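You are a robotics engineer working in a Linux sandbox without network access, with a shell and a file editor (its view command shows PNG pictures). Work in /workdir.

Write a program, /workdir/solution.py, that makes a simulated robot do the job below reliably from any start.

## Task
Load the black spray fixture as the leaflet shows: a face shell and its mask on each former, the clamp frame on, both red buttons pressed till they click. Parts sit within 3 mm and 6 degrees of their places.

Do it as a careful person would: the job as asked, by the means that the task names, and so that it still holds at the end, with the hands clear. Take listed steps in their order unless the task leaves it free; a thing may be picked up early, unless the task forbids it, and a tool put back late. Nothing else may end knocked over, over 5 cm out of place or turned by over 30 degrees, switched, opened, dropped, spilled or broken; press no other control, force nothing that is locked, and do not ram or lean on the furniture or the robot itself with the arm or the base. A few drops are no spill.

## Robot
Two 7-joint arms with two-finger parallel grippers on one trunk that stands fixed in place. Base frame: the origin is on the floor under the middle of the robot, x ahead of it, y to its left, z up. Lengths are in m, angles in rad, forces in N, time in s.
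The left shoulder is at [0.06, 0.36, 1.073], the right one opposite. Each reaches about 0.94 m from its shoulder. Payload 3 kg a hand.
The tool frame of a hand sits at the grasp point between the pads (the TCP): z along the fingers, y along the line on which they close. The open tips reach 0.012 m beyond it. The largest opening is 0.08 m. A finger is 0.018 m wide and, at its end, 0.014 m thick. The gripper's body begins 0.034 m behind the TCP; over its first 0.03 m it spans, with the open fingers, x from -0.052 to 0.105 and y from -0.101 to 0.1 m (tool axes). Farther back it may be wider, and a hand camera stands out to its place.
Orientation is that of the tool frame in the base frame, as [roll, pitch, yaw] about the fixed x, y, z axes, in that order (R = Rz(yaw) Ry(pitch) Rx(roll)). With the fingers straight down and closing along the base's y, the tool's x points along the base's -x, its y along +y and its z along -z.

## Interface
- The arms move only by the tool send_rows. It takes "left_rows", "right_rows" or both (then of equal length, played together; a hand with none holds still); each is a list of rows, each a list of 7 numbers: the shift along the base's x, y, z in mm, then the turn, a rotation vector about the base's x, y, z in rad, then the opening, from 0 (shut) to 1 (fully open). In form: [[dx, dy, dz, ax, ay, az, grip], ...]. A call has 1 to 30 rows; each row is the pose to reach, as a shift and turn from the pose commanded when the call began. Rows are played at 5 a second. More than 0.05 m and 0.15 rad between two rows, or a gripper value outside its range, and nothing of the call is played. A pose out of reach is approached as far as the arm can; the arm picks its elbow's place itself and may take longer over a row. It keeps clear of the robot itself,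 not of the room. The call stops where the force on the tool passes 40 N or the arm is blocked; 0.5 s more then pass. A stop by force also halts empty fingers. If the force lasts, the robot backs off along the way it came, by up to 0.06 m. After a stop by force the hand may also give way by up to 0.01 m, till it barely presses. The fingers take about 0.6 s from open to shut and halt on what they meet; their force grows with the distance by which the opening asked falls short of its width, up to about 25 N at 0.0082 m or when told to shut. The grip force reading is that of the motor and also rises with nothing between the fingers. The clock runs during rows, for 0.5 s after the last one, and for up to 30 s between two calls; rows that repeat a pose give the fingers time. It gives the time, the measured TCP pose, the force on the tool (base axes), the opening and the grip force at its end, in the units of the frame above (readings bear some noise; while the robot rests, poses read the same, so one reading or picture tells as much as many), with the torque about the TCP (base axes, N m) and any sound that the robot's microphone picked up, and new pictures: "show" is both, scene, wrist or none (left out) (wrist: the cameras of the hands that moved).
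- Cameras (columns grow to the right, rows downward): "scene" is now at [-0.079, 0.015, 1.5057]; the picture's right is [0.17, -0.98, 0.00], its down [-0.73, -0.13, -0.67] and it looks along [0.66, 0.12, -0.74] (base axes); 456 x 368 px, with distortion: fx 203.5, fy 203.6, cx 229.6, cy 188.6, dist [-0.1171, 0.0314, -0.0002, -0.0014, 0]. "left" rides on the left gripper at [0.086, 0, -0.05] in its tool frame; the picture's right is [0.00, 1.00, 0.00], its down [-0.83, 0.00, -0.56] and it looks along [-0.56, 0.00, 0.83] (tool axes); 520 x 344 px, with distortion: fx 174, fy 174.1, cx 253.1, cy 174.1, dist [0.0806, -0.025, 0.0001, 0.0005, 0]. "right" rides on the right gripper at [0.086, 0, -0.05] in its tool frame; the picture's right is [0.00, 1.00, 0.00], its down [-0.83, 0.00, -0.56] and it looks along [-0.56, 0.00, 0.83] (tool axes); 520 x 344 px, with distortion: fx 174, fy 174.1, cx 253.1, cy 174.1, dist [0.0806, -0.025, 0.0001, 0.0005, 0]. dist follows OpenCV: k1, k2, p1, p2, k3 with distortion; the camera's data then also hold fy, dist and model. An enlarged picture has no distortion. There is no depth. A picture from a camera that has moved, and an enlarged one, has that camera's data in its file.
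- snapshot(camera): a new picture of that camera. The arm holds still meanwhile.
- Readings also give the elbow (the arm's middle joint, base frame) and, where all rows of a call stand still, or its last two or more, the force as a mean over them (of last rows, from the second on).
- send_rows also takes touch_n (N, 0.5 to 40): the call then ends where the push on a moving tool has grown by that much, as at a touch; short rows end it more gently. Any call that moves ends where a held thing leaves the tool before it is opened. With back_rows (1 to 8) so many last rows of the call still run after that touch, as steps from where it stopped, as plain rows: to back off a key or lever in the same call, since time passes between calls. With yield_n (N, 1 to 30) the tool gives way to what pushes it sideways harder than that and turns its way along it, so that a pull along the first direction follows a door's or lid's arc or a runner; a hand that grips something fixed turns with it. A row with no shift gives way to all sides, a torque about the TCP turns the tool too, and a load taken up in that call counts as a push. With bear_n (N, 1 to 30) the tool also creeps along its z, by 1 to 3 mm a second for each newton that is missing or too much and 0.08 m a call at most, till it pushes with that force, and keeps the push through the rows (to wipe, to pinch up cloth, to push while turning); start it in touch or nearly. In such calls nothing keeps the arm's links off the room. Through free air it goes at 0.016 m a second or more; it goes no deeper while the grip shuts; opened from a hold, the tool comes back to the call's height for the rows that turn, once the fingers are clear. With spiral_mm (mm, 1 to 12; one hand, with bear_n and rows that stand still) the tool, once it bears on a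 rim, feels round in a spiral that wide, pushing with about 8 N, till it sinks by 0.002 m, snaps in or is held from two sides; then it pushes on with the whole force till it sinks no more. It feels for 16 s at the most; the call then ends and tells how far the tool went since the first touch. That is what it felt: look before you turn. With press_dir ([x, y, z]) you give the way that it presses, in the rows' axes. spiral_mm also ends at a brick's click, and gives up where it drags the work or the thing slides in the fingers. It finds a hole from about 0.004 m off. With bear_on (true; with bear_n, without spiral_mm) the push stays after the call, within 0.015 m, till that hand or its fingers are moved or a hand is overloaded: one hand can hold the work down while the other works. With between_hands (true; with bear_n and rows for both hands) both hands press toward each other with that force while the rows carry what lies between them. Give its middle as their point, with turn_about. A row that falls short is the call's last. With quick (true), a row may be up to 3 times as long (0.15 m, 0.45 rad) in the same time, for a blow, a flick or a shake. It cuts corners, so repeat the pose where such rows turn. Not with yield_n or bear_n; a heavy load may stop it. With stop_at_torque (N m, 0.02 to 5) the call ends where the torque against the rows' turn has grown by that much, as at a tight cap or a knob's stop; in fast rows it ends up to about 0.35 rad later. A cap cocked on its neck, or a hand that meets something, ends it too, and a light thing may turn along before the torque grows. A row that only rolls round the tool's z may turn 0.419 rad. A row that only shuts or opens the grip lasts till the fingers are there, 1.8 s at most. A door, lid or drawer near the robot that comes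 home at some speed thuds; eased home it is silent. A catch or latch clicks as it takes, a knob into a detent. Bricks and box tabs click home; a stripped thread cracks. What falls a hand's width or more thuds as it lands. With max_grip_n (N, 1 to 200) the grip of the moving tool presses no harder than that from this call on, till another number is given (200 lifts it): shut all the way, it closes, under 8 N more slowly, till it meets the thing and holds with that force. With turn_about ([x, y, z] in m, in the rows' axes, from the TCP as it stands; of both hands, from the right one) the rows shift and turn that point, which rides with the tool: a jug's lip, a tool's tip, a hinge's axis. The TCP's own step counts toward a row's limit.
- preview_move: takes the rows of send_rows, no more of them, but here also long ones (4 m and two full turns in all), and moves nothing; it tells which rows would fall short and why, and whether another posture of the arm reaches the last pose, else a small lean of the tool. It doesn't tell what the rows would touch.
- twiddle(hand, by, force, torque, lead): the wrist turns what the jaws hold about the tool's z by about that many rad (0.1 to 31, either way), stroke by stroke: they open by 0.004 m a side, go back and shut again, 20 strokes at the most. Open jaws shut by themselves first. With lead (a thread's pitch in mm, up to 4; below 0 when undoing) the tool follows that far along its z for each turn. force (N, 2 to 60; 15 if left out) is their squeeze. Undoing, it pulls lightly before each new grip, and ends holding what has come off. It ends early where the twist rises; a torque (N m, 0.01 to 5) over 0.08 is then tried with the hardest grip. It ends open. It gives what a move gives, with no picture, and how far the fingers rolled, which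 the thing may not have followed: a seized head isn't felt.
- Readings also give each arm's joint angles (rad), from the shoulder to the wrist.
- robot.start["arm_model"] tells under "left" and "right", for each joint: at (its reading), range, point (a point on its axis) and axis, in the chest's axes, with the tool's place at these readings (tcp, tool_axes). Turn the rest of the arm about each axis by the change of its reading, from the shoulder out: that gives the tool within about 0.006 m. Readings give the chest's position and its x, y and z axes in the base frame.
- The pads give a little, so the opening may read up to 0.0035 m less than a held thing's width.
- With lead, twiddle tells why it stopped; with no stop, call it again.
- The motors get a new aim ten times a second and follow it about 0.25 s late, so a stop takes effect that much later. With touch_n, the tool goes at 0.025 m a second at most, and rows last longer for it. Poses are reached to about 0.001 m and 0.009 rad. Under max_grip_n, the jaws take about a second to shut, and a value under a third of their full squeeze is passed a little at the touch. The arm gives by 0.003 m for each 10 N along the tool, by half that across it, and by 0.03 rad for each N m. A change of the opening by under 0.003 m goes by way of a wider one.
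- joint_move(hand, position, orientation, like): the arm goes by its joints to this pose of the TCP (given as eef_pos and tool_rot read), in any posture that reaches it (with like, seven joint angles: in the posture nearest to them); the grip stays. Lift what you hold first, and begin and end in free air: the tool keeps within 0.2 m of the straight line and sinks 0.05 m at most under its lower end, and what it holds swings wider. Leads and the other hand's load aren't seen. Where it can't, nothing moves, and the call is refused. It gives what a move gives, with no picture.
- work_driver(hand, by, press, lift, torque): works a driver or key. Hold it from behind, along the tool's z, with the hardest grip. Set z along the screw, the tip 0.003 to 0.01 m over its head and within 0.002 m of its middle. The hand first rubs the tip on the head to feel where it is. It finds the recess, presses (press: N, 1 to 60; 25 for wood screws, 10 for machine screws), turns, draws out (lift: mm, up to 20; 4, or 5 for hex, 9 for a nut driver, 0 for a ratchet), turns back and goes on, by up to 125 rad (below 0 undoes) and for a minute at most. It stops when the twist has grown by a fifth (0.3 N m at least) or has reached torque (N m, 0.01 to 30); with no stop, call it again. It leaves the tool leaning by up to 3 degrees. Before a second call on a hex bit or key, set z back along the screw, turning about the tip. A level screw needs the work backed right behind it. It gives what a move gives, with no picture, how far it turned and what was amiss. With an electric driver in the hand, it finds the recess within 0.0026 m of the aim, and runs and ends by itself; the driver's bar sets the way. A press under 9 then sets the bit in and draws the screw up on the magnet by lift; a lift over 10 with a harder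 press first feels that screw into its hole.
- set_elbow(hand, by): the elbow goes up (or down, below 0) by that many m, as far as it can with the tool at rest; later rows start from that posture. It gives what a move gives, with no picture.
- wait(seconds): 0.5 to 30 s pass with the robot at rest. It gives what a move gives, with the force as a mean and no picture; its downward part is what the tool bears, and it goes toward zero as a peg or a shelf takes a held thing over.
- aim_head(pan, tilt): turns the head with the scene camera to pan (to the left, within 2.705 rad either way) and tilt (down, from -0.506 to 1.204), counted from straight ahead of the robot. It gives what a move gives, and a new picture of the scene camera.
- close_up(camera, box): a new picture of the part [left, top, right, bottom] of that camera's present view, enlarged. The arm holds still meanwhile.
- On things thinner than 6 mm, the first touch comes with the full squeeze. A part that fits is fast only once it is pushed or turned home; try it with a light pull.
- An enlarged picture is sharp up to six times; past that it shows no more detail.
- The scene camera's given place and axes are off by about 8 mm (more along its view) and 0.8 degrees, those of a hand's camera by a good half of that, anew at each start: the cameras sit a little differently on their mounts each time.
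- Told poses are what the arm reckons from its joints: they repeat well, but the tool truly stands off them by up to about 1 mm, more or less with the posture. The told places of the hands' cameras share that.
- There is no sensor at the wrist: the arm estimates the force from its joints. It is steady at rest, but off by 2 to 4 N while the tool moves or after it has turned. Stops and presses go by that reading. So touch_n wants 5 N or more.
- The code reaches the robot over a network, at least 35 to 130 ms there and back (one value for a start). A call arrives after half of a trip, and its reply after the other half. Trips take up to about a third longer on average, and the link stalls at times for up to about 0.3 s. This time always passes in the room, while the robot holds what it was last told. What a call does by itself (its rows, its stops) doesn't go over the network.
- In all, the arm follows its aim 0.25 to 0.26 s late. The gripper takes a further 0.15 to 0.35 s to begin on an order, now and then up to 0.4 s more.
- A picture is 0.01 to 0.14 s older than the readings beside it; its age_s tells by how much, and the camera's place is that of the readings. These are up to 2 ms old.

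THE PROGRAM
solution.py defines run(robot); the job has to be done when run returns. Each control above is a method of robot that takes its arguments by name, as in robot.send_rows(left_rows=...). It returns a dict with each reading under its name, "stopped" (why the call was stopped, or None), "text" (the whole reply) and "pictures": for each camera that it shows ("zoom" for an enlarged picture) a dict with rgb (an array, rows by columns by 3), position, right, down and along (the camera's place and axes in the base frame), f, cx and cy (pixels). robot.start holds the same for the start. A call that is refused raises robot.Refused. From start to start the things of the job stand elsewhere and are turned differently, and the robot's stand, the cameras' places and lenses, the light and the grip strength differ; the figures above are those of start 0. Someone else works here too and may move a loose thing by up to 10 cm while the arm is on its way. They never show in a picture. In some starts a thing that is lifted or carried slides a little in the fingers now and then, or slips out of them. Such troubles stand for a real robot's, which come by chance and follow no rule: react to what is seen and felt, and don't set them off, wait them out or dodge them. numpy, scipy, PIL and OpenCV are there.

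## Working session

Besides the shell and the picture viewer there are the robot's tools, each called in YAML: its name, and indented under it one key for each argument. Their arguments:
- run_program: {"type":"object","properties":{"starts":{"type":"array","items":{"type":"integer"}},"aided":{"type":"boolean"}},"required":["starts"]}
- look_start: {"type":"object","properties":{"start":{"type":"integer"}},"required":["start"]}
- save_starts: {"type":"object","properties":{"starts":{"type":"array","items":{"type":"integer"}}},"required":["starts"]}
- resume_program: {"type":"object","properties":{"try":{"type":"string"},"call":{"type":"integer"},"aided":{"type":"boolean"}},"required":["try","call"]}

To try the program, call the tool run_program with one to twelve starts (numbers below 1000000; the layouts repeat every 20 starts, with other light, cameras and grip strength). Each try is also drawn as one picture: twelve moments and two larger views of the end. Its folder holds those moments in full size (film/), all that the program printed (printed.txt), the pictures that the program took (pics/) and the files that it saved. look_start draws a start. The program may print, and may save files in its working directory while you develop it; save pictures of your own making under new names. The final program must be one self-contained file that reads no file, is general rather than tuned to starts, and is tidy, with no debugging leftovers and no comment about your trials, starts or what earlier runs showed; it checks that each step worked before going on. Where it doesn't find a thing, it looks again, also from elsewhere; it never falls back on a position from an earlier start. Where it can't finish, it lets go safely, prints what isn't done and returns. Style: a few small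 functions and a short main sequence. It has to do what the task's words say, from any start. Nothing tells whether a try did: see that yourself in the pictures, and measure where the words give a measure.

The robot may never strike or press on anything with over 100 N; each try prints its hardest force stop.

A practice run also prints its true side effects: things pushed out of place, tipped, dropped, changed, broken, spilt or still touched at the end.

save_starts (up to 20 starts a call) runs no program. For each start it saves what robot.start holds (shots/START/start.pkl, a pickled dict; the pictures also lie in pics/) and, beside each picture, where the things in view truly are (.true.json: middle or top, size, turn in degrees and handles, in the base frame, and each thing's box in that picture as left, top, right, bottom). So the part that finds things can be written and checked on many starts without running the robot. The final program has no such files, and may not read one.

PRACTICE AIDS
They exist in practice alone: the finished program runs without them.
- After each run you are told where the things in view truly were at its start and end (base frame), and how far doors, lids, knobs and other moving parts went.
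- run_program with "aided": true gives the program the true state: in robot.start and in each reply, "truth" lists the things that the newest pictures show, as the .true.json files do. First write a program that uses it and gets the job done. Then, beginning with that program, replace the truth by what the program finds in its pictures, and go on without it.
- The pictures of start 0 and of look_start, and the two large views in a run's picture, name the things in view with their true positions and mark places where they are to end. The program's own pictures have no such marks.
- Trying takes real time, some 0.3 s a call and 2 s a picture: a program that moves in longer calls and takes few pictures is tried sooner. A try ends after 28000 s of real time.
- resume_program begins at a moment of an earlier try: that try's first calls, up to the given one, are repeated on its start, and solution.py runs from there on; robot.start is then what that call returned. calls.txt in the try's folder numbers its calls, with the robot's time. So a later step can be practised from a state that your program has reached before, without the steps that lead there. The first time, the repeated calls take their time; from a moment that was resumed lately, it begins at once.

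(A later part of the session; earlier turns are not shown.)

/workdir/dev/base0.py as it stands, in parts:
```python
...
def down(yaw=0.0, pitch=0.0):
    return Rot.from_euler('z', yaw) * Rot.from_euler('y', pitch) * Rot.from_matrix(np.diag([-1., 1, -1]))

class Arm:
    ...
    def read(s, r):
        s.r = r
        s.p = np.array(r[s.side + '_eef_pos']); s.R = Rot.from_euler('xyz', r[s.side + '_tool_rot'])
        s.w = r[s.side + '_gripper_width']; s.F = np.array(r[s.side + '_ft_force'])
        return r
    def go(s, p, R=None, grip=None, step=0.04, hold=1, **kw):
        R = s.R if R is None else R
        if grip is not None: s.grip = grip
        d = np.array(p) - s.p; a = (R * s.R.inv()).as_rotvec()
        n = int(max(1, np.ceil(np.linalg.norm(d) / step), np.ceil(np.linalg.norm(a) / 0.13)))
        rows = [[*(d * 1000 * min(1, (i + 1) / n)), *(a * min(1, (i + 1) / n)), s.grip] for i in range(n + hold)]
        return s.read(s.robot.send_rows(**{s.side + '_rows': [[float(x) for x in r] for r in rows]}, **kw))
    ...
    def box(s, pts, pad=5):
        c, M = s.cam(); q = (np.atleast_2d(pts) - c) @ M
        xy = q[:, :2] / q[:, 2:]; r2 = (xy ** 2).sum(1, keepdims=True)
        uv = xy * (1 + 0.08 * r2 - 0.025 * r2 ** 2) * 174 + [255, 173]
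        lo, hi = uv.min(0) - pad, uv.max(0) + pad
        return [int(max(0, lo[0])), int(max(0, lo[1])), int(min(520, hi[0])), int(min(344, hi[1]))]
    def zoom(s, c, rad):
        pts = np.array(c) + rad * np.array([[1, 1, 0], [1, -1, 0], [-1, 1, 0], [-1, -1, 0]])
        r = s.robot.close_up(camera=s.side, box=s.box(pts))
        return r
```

run_program:
  starts: [17]
  aided: true

```text
start 17: the program ran to its end; ended at 8 s after 15 calls; force stops 0; side effects: none; picture: runs/003_start17/film.png
truly, at the start (base frame, m): white face shell middle [0.475, -0.165, 0.762], turned -1.0 degrees; brass eye mask middle [0.623, 0.358, 0.765], turned -82.0 degrees; white face shell middle [0.458, -0.232, 0.762], turned -105.0 degrees; brass eye mask middle [0.734, 0.452, 0.765], turned -87.0 degrees; white face shell middle [0.54, -0.163, 0.762], turned -98.0 degrees; steel mouth mask middle [0.616, 0.442, 0.765], turned -88.0 degrees; white face shell middle [0.54, -0.232, 0.762], turned -70.0 degrees; steel mouth mask middle [0.741, 0.368, 0.765], turned -83.0 degrees; blue clamp frame middle [0.744, 0.089, 0.769], turned -89.0 degrees; red clamp button middle [0.632, -0.204, 0.761], turned 64.0 degrees; red clamp button middle [0.628, -0.085, 0.761], turned -44.0 degrees; wooden rest middle [0.744, 0.089, 0.756], turned -89.0 degrees; steel paint mask with 9 windows middle [0.4, 0.2, 0.76], turned -104.0 degrees; tray of face masks middle [0.679, 0.405, 0.757], turned -85.0 degrees; tray of face shells middle [0.5, -0.198, 0.757], turned -90.0 degrees; steel paint mask with 15 windows middle [0.41, 0.45, 0.761], turned -84.0 degrees
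truly, at the end (base frame, m): white face shell middle [0.475, -0.165, 0.762], turned -1.0 degrees; brass eye mask middle [0.623, 0.358, 0.765], turned -82.0 degrees; white face shell middle [0.458, -0.232, 0.762], turned -105.0 degrees; brass eye mask middle [0.734, 0.452, 0.765], turned -87.0 degrees; white face shell middle [0.54, -0.163, 0.762], turned -98.0 degrees; steel mouth mask middle [0.616, 0.442, 0.765], turned -88.0 degrees; white face shell middle [0.54, -0.232, 0.762], turned -70.0 degrees; steel mouth mask middle [0.741, 0.368, 0.765], turned -83.0 degrees; blue clamp frame middle [0.744, 0.089, 0.769], turned -89.0 degrees; red clamp button middle [0.632, -0.204, 0.761], turned 64.0 degrees; red clamp button middle [0.628, -0.085, 0.761], turned -44.0 degrees; tray of face shells middle [0.5, -0.198, 0.757], turned -90.0 degrees; wooden rest middle [0.744, 0.089, 0.756], turned -89.0 degrees; steel paint mask with 9 windows middle [0.4, 0.2, 0.76], turned -104.0 degrees; masking leaflet middle [0.904, -0.036, 0.883], turned -91.0 degrees; tray of face masks middle [0.679, 0.405, 0.757], turned -85.0 degrees
truly, parts that move: red stop button of the right fume booth slides from 0 (shut) to 4 (open) mm: -0 at the start, -0 to -0 on the way, -0 at the end; green start button of the right fume booth slides from 0 (shut) to 4 (open) mm: -0 at the start, -0 to -0 on the way, -0 at the end; fan speed knob of the right fume booth turns from 0 (shut) to 120 (open) degrees: 0 at the start, 0 to 0 on the way, 0 at the end
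/workdir/runs/003_start17 True 3.13.15 (main, Aug  5 2026, 12:25:43) [GCC 15.3.0]
clock: 1.8
left_eef_pos: [0.5503, 0.3603, 0.9501]
left_tool_rot: [3.141, 0.0, 3.141]
left_ft_force: [-1.2, -1.0, 0.5]
left_moment: [0.25, -0.24, 0.22]
left_gripper_width: 0.08
left_grasp_force: 0.0
left_joint angles: [0.049, 0.007, -0.051, 2.405, 0.002, 0.73, -0.002]
left_elbow: [0.1449, 0.3601, 1.388]
right_eef_pos: [0.5662, -0.3778, 1.0768]
right_tool_rot: [3.142, 0.0, -3.142]
right_ft_force: [0.1, -0.7, -0.9]
right_moment: [0.17, -0.08, -0.03]
right_gripper_width: 0.08
right_grasp_force: 0.1
right_joint angles: [-0.049, -0.126, 0.014, 2.199, 0.002, 1.066, -0.035]
right_elbow: [0.102, -0.3611, 1.397]
left joints allow a turn about the tool's z of: [3.491, -1.92]
chest position: [0.0, -0.0002, 1.073]
chest axes: [[1.0, 0.0001, 0.0], [-0.0001, 1.0, 0.0], [0.0, 0.0, 1.0]]
head pan, tilt: [-0.026, 0.826] 1.728731632232666 ['stopped', 'text', 'clock', 'left_eef_pos', 'left_tool_rot', 'left_ft_force', 'left_moment', 'left_gripper_width', 'left_grasp_force', 'left_joint angles', 'left_elbow', 'right_eef_pos', 'right_tool_rot', 'right_ft_force', 'right_moment', 'right_gripper_width', 'right_grasp_force', 'right_joint angles', 'right_elbow', "left joints allow a turn about the tool's z of", 'chest position', 'chest axes', 'head pan, tilt', 'truth', 'pictures']
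[ 0.5393 -0.1998  0.8996] [-3.14000000e+00  2.22044605e-16  3.14118531e+00]
[0.6395 0.39   0.8996] [ 3.141e+00 -2.000e-03  3.141e+00]
[0.6197 0.0997 0.9003] [3.14100000e+00 2.22044605e-16 3.14100000e+00]
14.684753179550171
```

```bash
cd /workdir; cat > dev/mont.py <<'E'
import cv2,numpy as np,sys
def mont(files,cols,w=640,h=480,out='/workdir/dev/a.png'):
    ims=[]
    for f in files:
        im=cv2.imread(f) if isinstance(f,str) else f
        s=min(w/im.shape[1],h/im.shape[0])
        im=cv2.resize(im,None,fx=s,fy=s,interpolation=cv2.INTER_CUBIC if s>1 else cv2.INTER_AREA)
        c=np.zeros((h,w,3),np.uint8); c[:im.shape[0],:im.shape[1]]=im[:h,:w]
        if isinstance(f,str): cv2.putText(c,f.split('/')[-1],(4,16),0,0.5,(0,255,255),1)
        ims.append(c)
    while len(ims)%cols: ims.append(np.zeros((h,w,3),np.uint8))
    cv2.imwrite(out,np.vstack([np.hstack(ims[i:i+cols]) for i in range(0,len(ims),cols)]))
if __name__=='__main__':
    mont(sys.argv[4:],int(sys.argv[1]),int(sys.argv[2]),int(sys.argv[3]))
E
cd runs/003_start17; python3 ../../dev/mont.py 4 500 420 r0.png shell0.png shell1.png but0.png l0.png mask0.png mask1.png l1.png fix0.png fix1.png frame0.png; python3 -c "
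import pickle
for e in pickle.load(open('log.pkl','rb')): print(e['name'],e['pic']['rgb'].shape,e['pic']['f'],e['pic']['cx'],e['pic']['cy'],e['pic']['position'],e['pic']['along'])
print(e['truth'])"
```

```text
r0 (344, 520, 3) 174.0 253.1 174.1 [ 0.4537 -0.1991  0.9499] [ 0.5626 -0.0011 -0.8268]
shell0 (347, 520, 3) 745.8 80.5 581.4 [ 0.4537 -0.1991  0.9499] [ 0.5626 -0.0009 -0.8268]
shell1 (347, 520, 3) 1048.5 46.2 364.8 [ 0.4537 -0.1991  0.95  ] [ 0.5626 -0.0009 -0.8268]
but0 (347, 520, 3) 2022.1 278.4 -138.4 [ 0.4537 -0.1991  0.95  ] [ 5.627e-01 -8.000e-04 -8.267e-01]
l0 (344, 520, 3) 174.0 253.1 174.1 [0.5531 0.3899 0.9511] [ 0.5616 -0.001  -0.8274]
mask0 (347, 520, 3) 606.7 375.7 346.9 [0.5533 0.3898 0.9511] [ 5.620e-01 -8.000e-04 -8.271e-01]
mask1 (347, 520, 3) 574.3 68.7 359.7 [0.5533 0.3897 0.951 ] [ 5.621e-01 -8.000e-04 -8.271e-01]
l1 (344, 520, 3) 174.0 253.1 174.1 [0.5336 0.0998 0.9514] [ 5.625e-01 -4.000e-04 -8.267e-01]
fix0 (347, 520, 3) 584.2 143.1 346.9 [0.5337 0.0999 0.9514] [ 5.626e-01 -3.000e-04 -8.267e-01]
fix1 (347, 520, 3) 483.6 -91.2 327.5 [0.5337 0.0996 0.9515] [ 5.626e-01 -2.000e-04 -8.266e-01]
frame0 (347, 520, 3) 833.4 -150.2 -32.8 [0.5337 0.0995 0.9515] [ 5.627e-01 -4.000e-04 -8.266e-01]
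[{'name': 'white face shell', 'centre': [0.475, -0.165, 0.762], 'size': [0.044, 0.05, 0.017], 'yaw': -1.0, 'tilt': 0, 'foot_top_z': [0.754, 0.771]}, {'name': 'brass eye mask', 'centre': [0.623, 0.358, 0.765], 'size': [0.053, 0.097, 0.022], 'yaw': -82.0, 'tilt': 0, 'foot_top_z': [0.754, 0.776]}, {'name': 'white face shell', 'centre': [0.458, -0.232, 0.762], 'size': [0.044, 0.05, 0.017], 'yaw': -105.0, 'tilt': 0, 'foot_top_z': [0.754, 0.771]}, {'name': 'brass eye mask', 'centre': [0.734, 0.452, 0.765], 'size': [0.053, 0.097, 0.022], 'yaw': -87.0, 'tilt': 0, 'foot_top_z': [0.754, 0.776]}, {'name': 'white face shell', 'centre': [0.54, -0.163, 0.762], 'size': [0.044, 0.05, 0.017], 'yaw': -98.0, 'tilt': 0, 'foot_top_z': [0.754, 0.771]}, {'name': 'steel mouth mask', 'centre': [0.616, 0.442, 0.765], 'size': [0.053, 0.097, 0.022], 'yaw': -88.0, 'tilt': 0, 'foot_top_z': [0.754, 0.776]}, {'name': 'white face shell', 'centre': [0.54, -0.232, 0.762], 'size': [0.044, 0.05, 0.017], 'yaw': -70.0, 'tilt': 0, 'foot_top_z': [0.754, 0.771]}, {'name': 'steel mouth mask', 'centre': [0.741, 0.368, 0.765], 'size': [0.053, 0.097, 0.022], 'yaw': -83.0, 'tilt': 0, 'foot_top_z': [0.754, 0.776]}, {'name': 'blue clamp frame', 'centre': [0.744, 0.089, 0.769], 'size': [0.33, 0.062, 0.014], 'yaw': -89.0, 'tilt': 0, 'foot_top_z': [0.762, 0.776]}, {'name': 'red clamp button', 'centre': [0.632, -0.204, 0.761], 'size': [0.024, 0.024, 0.022], 'yaw': 64.0, 'tilt': 0, 'foot_top_z': [0.75, 0.772]}, {'name': 'red clamp button', 'centre': [0.628, -0.085, 0.761], 'size': [0.024, 0.024, 0.022], 'yaw': -44.0, 'tilt': 0, 'foot_top_z': [0.75, 0.772]}, {'name': 'tray of face shells', 'centre': [0.5, -0.198, 0.757], 'size': [0.155, 0.19, 0.014], 'yaw': -90.0, 'tilt': 0, 'foot_top_z': [0.75, 0.764]}, {'name': 'wooden rest',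 'centre': [0.744, 0.089, 0.756], 'size': [0.196, 0.08, 0.012], 'yaw': -89.0, 'tilt': 0, 'foot_top_z': [0.75, 0.762]}, {'name': 'steel paint mask with 9 windows', 'centre': [0.4, 0.2, 0.76], 'size': [0.12, 0.09, 0.014], 'yaw': -104.0, 'tilt': 0, 'foot_top_z': [0.753, 0.767]}, {'name': 'masking leaflet', 'centre': [0.904, -0.036, 0.883], 'size': [0.42, 0.193, 0.265], 'yaw': -91.0, 'tilt': 0, 'foot_top_z': [0.75, 1.015]}, {'name': 'tray of face masks', 'centre': [0.679, 0.405, 0.757], 'size': [0.19, 0.26, 0.014], 'yaw': -85.0, 'tilt': 0, 'foot_top_z': [0.75, 0.764]}]
```

View /workdir/dev/a.png

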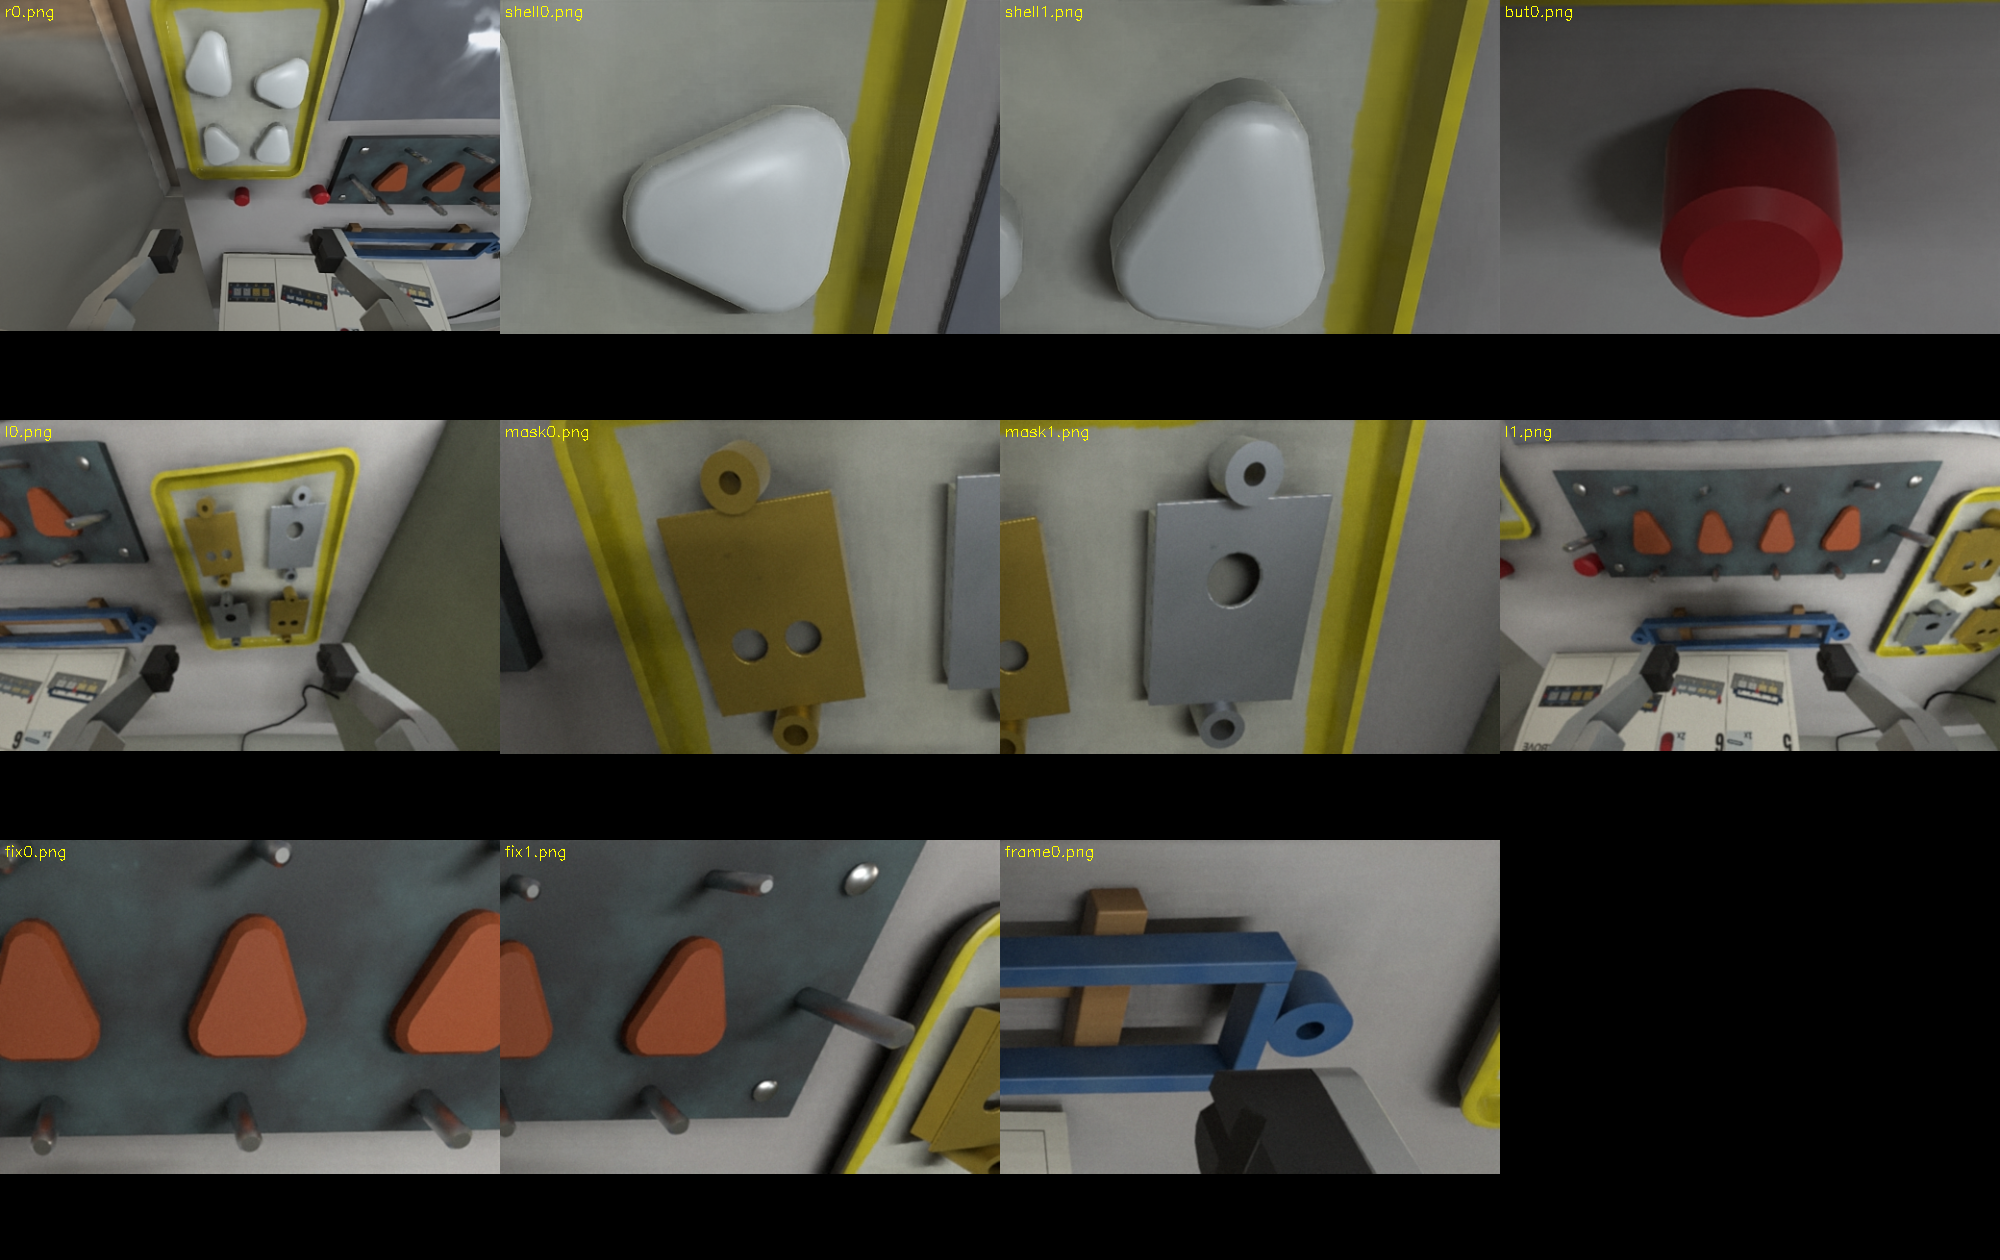

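```bash
cd /workdir; cat > dev/util.py <<'E'
import numpy as np, cv2, pickle
def proj(pic,P):
    M=np.array([pic['right'],pic['down'],pic['along']]).T
    q=(np.asarray(P)-pic['position'])@M
    xy=q[...,:2]/np.maximum(q[...,2:],1e-6)
    if 'dist' in pic:
        k1,k2,p1,p2,k3=pic['dist']; x,y=xy[...,0],xy[...,1]; r2=np.minimum(x*x+y*y,3.5); g=1+k1*r2+k2*r2*r2
        xy=np.stack([x*g+2*p1*x*y+p2*(r2+2*x*x),y*g+p1*(r2+2*y*y)+2*p2*x*y],-1)
    return xy*[pic['f'],pic.get('fy',pic['f'])]+[pic['cx'],pic['cy']]
def ortho(pic,c,z,hx,hy,res,grid=0.01):
    xs=c[0]+np.arange(hx,-hx,-res); ys=c[1]+np.arange(hy,-hy,-res)
    X,Y=np.meshgrid(xs,ys,indexing='ij'); uv=proj(pic,np.stack([X,Y,np.full_like(X,z)],-1)).astype(np.float32)
    im=cv2.remap(pic['rgb'],uv[...,0],uv[...,1],cv2.INTER_CUBIC)[...,::-1].copy()
    if grid:
        for x in np.arange(np.ceil(xs[-1]/grid),xs[0]/grid)*grid:
            i=int(round((xs[0]-x)/res)); im[min(i,len(xs)-1),::4]=(0,255,255); cv2.putText(im,'%.0f'%(x*1000),(0,i),0,0.4,(0,255,255),1)
        for y in np.arange(np.ceil(ys[-1]/grid),ys[0]/grid)*grid:
            j=int(round((ys[0]-y)/res)); im[::4,min(j,len(ys)-1)]=(0,255,255); cv2.putText(im,'%.0f'%(y*1000),(j,12),0,0.4,(0,255,255),1)
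    return im
E
python3 -c "
import sys; sys.path.insert(0,'dev')
from util import *
for s in range(20):
    d=pickle.load(open(f'shots/{s}/start.pkl','rb'))
    if s<8: print(s,[(c,p['f'],p['cx'],p['cy'],p['dist'][:2].tolist(),p['rgb'].shape[:2]) for c,p in d['pictures'].items()])
log={e['name']:e for e in pickle.load(open('runs/003_start17/log.pkl','rb'))}
a=ortho(log['l1']['pic'],(0.65,0.12),0.762,0.17,0.3,0.0005,0.02)
b=ortho(log['l0']['pic'],(0.7,0.45),0.75,0.3,0.3,0.0005,0.05)[::2,::2]
d=pickle.load(open(f'shots/17/start.pkl','rb'))
b=ortho(d['pictures']['scene'],(0.6,0.2),0.75,0.6,0.9,0.0015,0.1)
cv2.imwrite('dev/a.png',np.vstack([a[:,:1200],b[:,:1200]]))
"
```

```text
0 [('scene', 203.5, 229.6, 188.6, [-0.1171, 0.0314], (368, 456)), ('right', 174.0, 253.1, 174.1, [0.0806, -0.025], (344, 520)), ('left', 174.0, 253.1, 174.1, [0.0806, -0.025], (344, 520))]
1 [('scene', 215.8, 229.6, 188.6, [-0.1171, 0.0314], (368, 456)), ('right', 174.0, 253.1, 174.1, [0.0806, -0.025], (344, 520)), ('left', 174.0, 253.1, 174.1, [0.0806, -0.025], (344, 520))]
2 [('scene', 211.2, 229.6, 188.6, [-0.1171, 0.0314], (368, 456)), ('right', 174.0, 253.1, 174.1, [0.0806, -0.025], (344, 520)), ('left', 174.0, 253.1, 174.1, [0.0806, -0.025], (344, 520))]
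3 [('scene', 270.2, 229.6, 188.6, [-0.1171, 0.0314], (368, 456)), ('right', 174.0, 253.1, 174.1, [0.0806, -0.025], (344, 520)), ('left', 174.0, 253.1, 174.1, [0.0806, -0.025], (344, 520))]
4 [('scene', 222.9, 229.6, 188.6, [-0.1171, 0.0314], (368, 456)), ('right', 174.0, 253.1, 174.1, [0.0806, -0.025], (344, 520)), ('left', 174.0, 253.1, 174.1, [0.0806, -0.025], (344, 520))]
5 [('scene', 230.8, 229.6, 188.6, [-0.1171, 0.0314], (368, 456)), ('right', 174.0, 253.1, 174.1, [0.0806, -0.025], (344, 520)), ('left', 174.0, 253.1, 174.1, [0.0806, -0.025], (344, 520))]
6 [('scene', 216.0, 229.6, 188.6, [-0.1171, 0.0314], (368, 456)), ('right', 174.0, 253.1, 174.1, [0.0806, -0.025], (344, 520)), ('left', 174.0, 253.1, 174.1, [0.0806, -0.025], (344, 520))]
7 [('scene', 247.2, 229.6, 188.6, [-0.1171, 0.0314], (368, 456)), ('right', 174.0, 253.1, 174.1, [0.0806, -0.025], (344, 520)), ('left', 174.0, 253.1, 174.1, [0.0806, -0.025], (344, 520))]
```

View /workdir/dev/a.png

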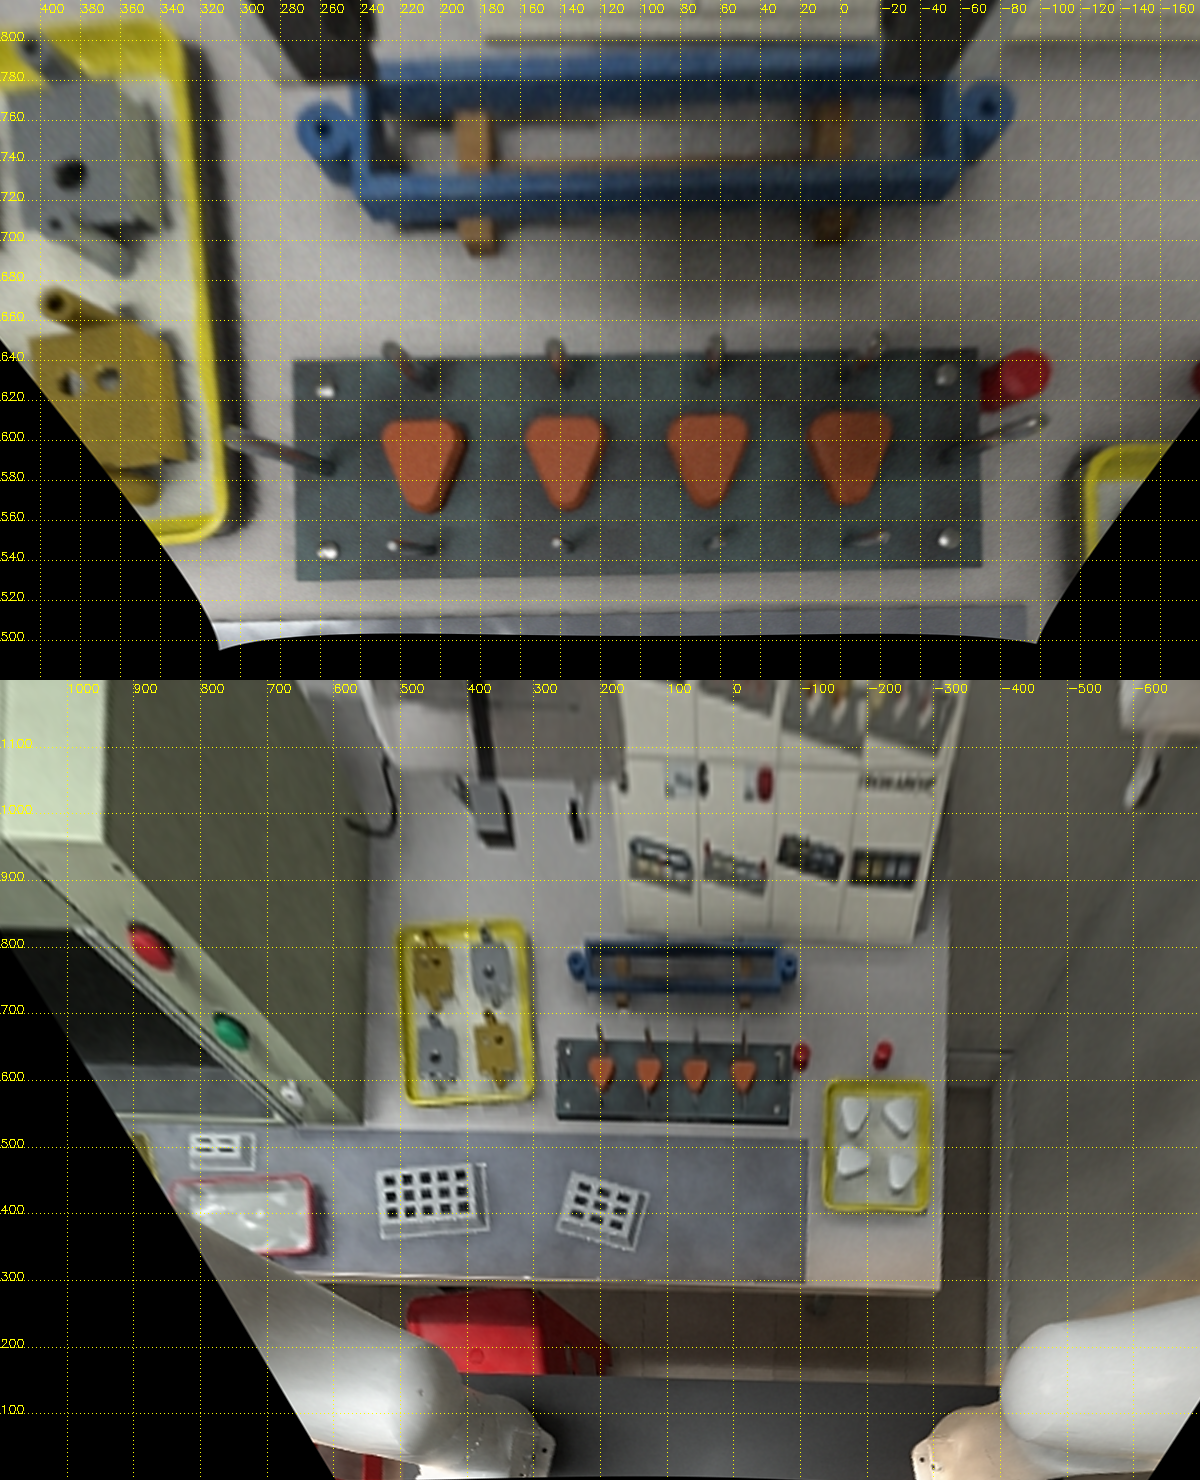

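```bash
cd /workdir; grep "START\|9 windows\|15 windows\|fume\|leaflet" dev/truths.txt | sed 's/\[0.42, 0.193, 0.265\]//; s/ \[0.12, .*//; s/ \[0.16, 0.1.*//; s/None.*//; s/ 0 \[0.75, 1.015.*//; s/steel paint mask with//;s/of the right fume booth//' | awk '/START/{printf "\n%s %s",$1,$2; next}{printf " |%s",$0}' | tr -s ' '; python3 -c "
import sys; sys.path.insert(0,'dev')
from util import *
ims=[]
for s in range(20):
    d=pickle.load(open(f'shots/{s}/start.pkl','rb'))
    b=ortho(d['pictures']['scene'],(0.6,0.17),0.755,0.33,0.55,0.0022,0.1)[:300,:500]
    cv2.putText(b,str(s),(450,290),0,0.8,(0,0,255),2)
    ims.append(b)
cv2.imwrite('dev/a.png',np.vstack([np.hstack(ims[i*4:i*4+4]) for i in range(5)]))
"
```

```text
START 0 | masking leaflet [0.944, 0.053, 0.883] -86.0 | 9 windows [0.4, 0.2, 0.76]
START 1 | masking leaflet [0.91, -0.013, 0.883] -89.0 | 9 windows [0.4, 0.2, 0.76]
START 2 | masking leaflet [0.883, 0.066, 0.883] -90.0 | 9 windows [0.35, 0.2, 0.76]
START 3 | masking leaflet [0.911, -0.051, 0.883] -85.0 | 9 windows [0.4, 0.2, 0.76]
START 4 | 15 windows [0.41, 0.45, 0.761] | 9 windows [0.4, 0.2, 0.76]
START 5 | 15 windows [0.41, 0.45, 0.761] | 9 windows [0.4, 0.2, 0.76]
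START 6 | red stop button [0.508, 0.598, 0.985] | 9 windows [0.4, 0.2, 0.76]
START 7 | 15 windows [0.41, 0.45, 0.761] | 9 windows [0.4, 0.2, 0.76]
START 8 | 9 windows [0.4, 0.2, 0.76]
START 9 | masking leaflet [0.895, 0.072, 0.883] -99.0 | 9 windows [0.35, 0.2, 0.76]
START 10 | 9 windows [0.4, 0.15, 0.76]
START 11 | 15 windows [0.36, 0.45, 0.761] | 9 windows [0.35, 0.2, 0.76]
START 12 | red stop button [0.508, 0.598, 0.985] | 9 windows [0.4, 0.2, 0.76]
START 13 | 9 windows [0.3, 0.2, 0.76]
START 14 | masking leaflet [0.847, 0.055, 0.883] -81.0 | 9 windows [0.3, 0.2, 0.76]
START 15 | 9 windows [0.4, 0.2, 0.76]
START 16 | masking leaflet [0.81, -0.055, 0.883] -91.0 | 9 windows [0.3, 0.2, 0.76]
START 17 | 15 windows [0.41, 0.45, 0.761] | 9 windows [0.4, 0.2, 0.76]
START 18 | masking leaflet [0.871, -0.003, 0.883] -85.0 | 9 windows [0.35, 0.2, 0.76]
START 19 | 9 windows [0.3, 0.2, 0.76]
```

View /workdir/dev/a.png

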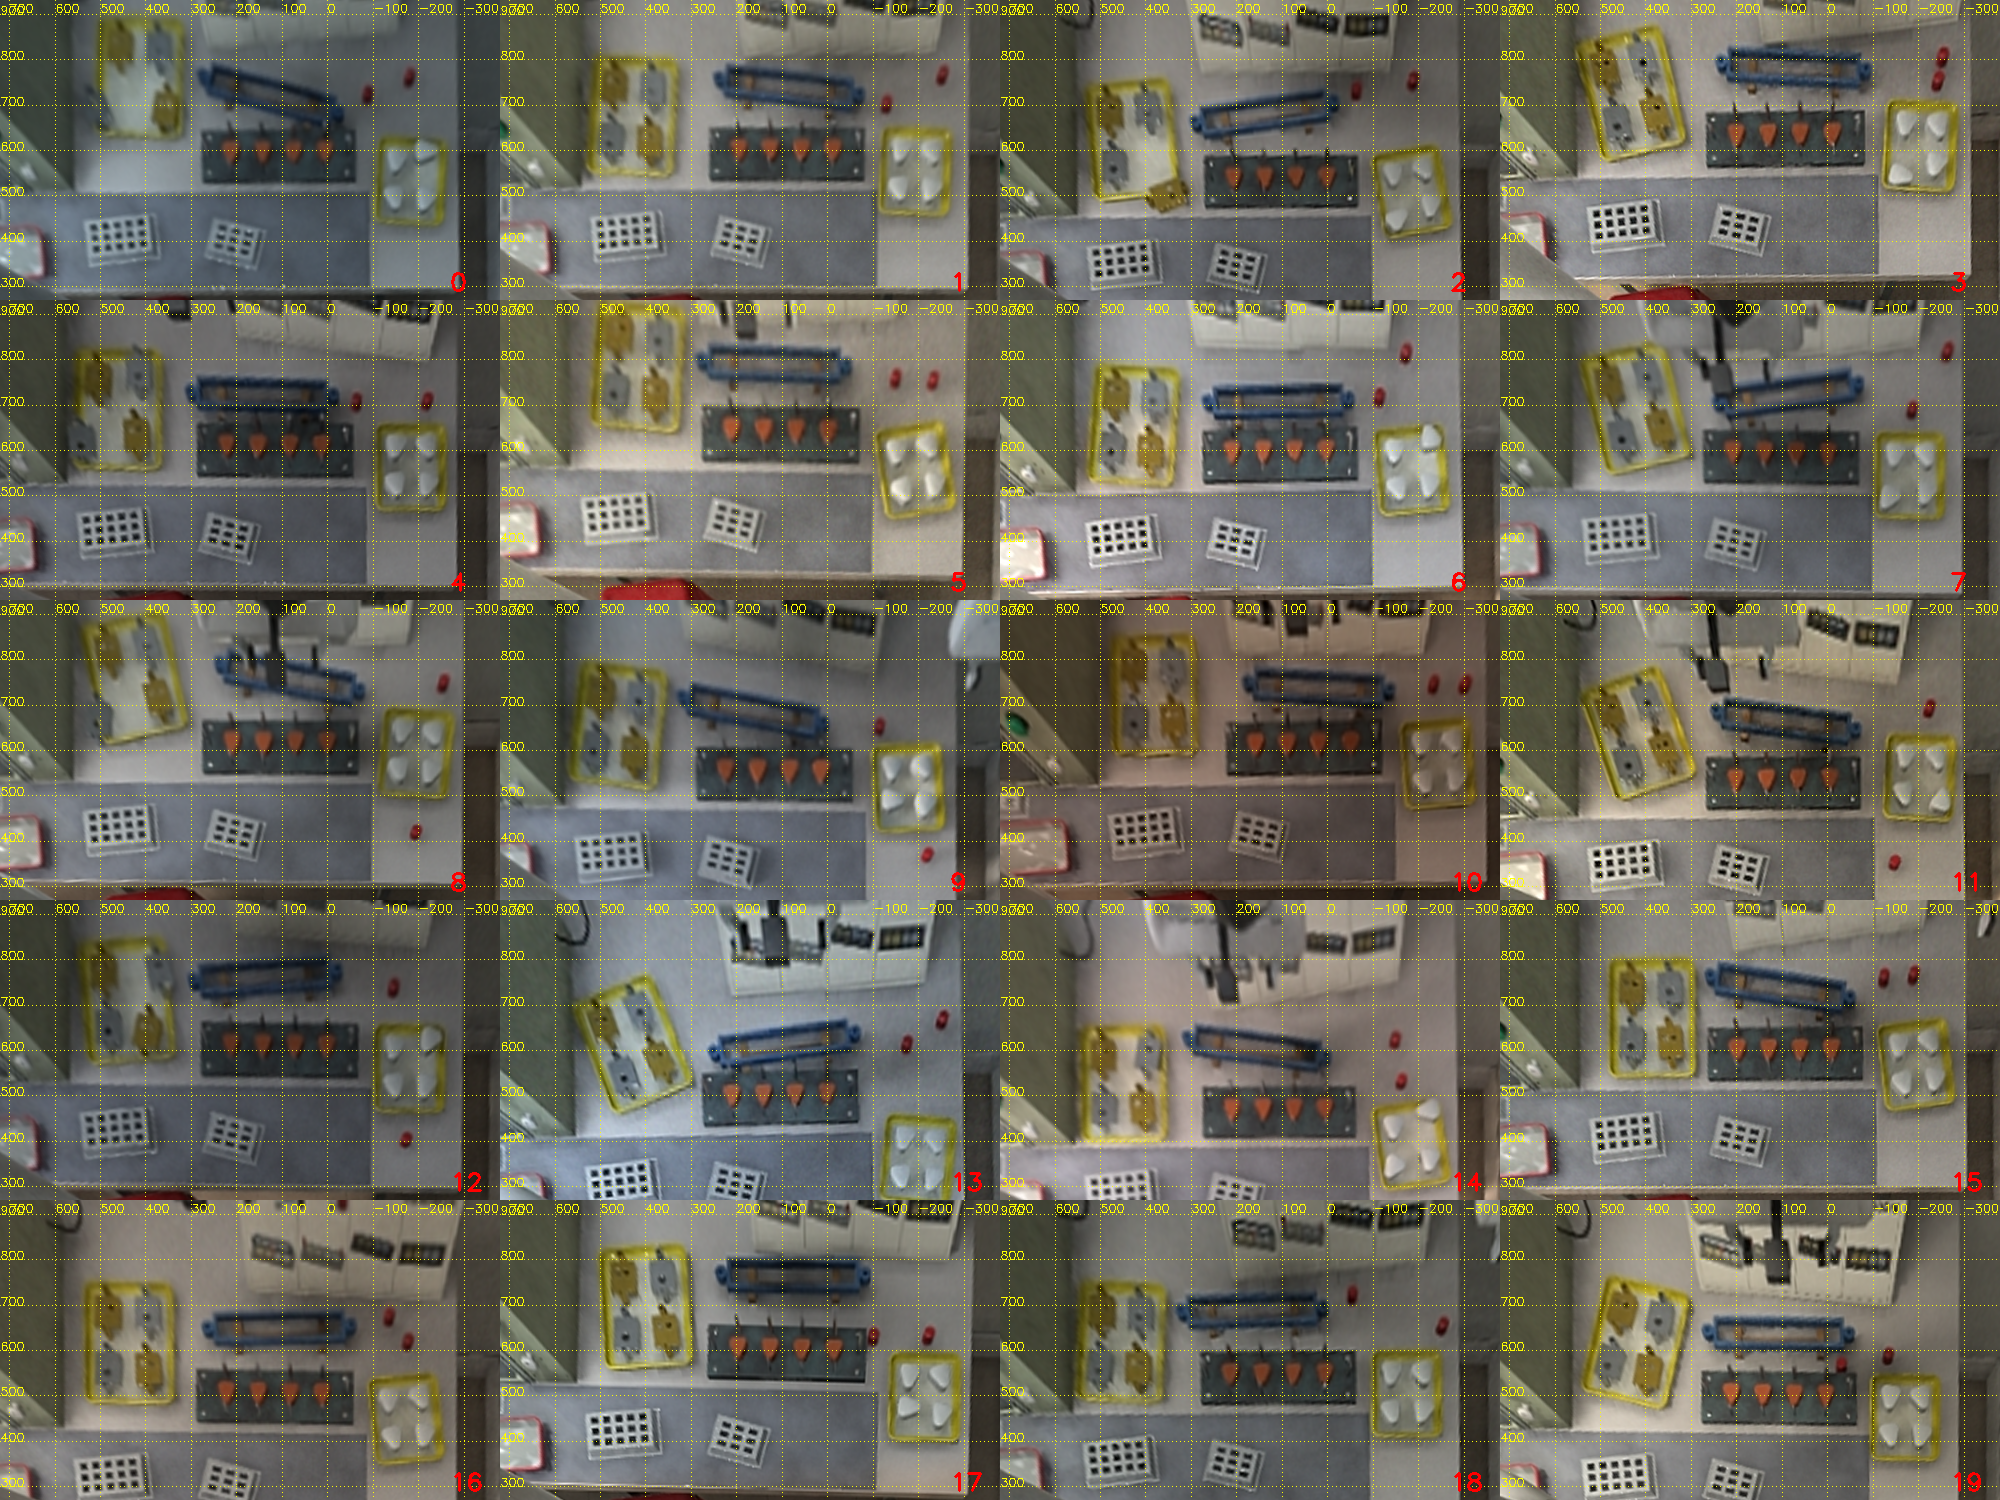

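```bash
cd /workdir; cat dev/base0.py > solution.py; cat >> solution.py <<'E'
def run(robot):
    L,R=Arm(robot,'left'),Arm(robot,'right')
    log=[]
    def keep(r,name,arm):
        p=r['pictures'].get('zoom') or r['pictures'][arm.side]
        log.append(dict(name=name,side=arm.side,pic=p,p=arm.p.copy(),R=arm.R.as_matrix(),truth=r.get('truth')))
    def look(arm,c,yaw,h,back=0.0,pitch=0.0):
        # camera over c (moved back along the view), TCP at height h
        Rr=down(yaw,pitch)
        off=Rr.apply([0.086,0,-0.05]); fwd=np.array([np.cos(yaw),np.sin(yaw),0])
        p=np.array([c[0]-off[0],c[1]-off[1],h])-back*fwd
        arm.go(p,Rr,hold=2)
        print(arm.side,np.round(p,3),np.round((arm.p-p)*1000,1),np.round(np.degrees((arm.R*Rr.inv()).as_rotvec()),2),arm.r[arm.side+'_joint angles'],arm.r['stopped'])
    fx=np.array([0.59,0.105,0.765])
    R.go([0.45,-0.3,1.0],down())
    for yaw,back,h in [(0,0.03,0.9),(0,0.16,0.87),(-1.3,0.1,0.92),(1.3,0.1,0.92),(-2.6,0.06,0.92)]:
        look(L,fx,yaw,h,back)
        keep(robot.snapshot(camera='left'),'fixw',L)
        for dy in (-0.11,0,0.11):
            try: keep(L.zoom(fx+[0,dy,0],0.06),'fix',L)
            except Exception as e: print(e)
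    look(L,fx,0,0.92,0.05)
    fr=np.array([0.744,0.089,0.77])
    for dy,yaw,back,h in [(0.14,0,0.12,0.88),(0.14,0.9,0.06,0.88),(-0.14,0,0.12,0.88),(-0.14,-0.9,0.08,0.88)]:
        look(L,fr+[0,dy,0],yaw,h,back)
        keep(L.zoom(fr+[0,dy,0],0.04),'frame',L)
        keep(L.zoom(fr+[0,dy*0.3,0],0.06),'frame',L)
    look(L,fx,0,0.92,0.05)
    m0=np.array([0.623,0.358,0.77]); m1=np.array([0.616,0.442,0.77])
    for c,yaw,back,h in [((m0+m1)/2,0,0.05,0.87),((m0+m1)/2,0,0.2,0.85),(m0,1.5,0.04,0.87),(m0,1.5,0.16,0.85),(m0,0.8,0.12,0.85)]:
        look(L,c,yaw,h,back)
        keep(L.zoom(m0,0.05),'brass',L); keep(L.zoom(m1,0.05),'steel',L)
    L.go([0.5,0.3,0.95],down())
    s0=np.array([0.54,-0.163,0.765]); s1=np.array([0.475,-0.165,0.765]); b=np.array([0.632,-0.204,0.761])
    for yaw,back,h in [(0,0.03,0.87),(0,0.16,0.85),(1.5,0.06,0.87),(-1.3,0.1,0.87),(2.8,0.08,0.87)]:
        look(R,(s0+s1)/2,yaw,h,back)
        for c,n,rad in [(s0,'shellA',0.03),(s1,'shellB',0.03),(b,'button',0.02)]:
            try: keep(R.zoom(c,rad),n,R)
            except Exception as e: print(e)
    R.go([0.5,-0.15,0.95],down(1.5))
    L.go([0.45,0.42,0.95],down())
    for yaw,back,h in [(0,0.05,0.9),(1.3,0.1,0.92),(-1.0,0.06,0.92)]:
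        look(R,fx+[0,-0.04,0],yaw,h,back)
        for dy in (-0.11,0,0.11):
            try: keep(R.zoom(fx+[0,dy,0],0.06),'fix',R)
            except Exception as e: print(e)
    # gripper from the side
    R.go([0.45,-0.2,1.0],down(0.8))
    R.go([0.45,-0.15,1.0],down(1.57,-0.6))
    for yaw,g in [(-1.57,1.0),(-1.57,0.55),(0,0.55),(1.57,0.0)]:
        L.go([0.45,0.2,1.0],down(yaw),grip=g,hold=6)
        R.read(L.r)
        r=robot.close_up(camera='right',box=R.box(L.p+np.array([[0.13,0,-0.03],[-0.13,0,-0.03],[0.13,0,0.16],[-0.13,0,0.16]])))
        keep(r,'hand',R); log[-1]['Lp']=L.p.copy(); log[-1]['LR']=L.R.as_matrix(); log[-1]['w']=L.w
    pickle.dump(log,open('log.pkl','wb'))
E
```

```text
(no output)
```

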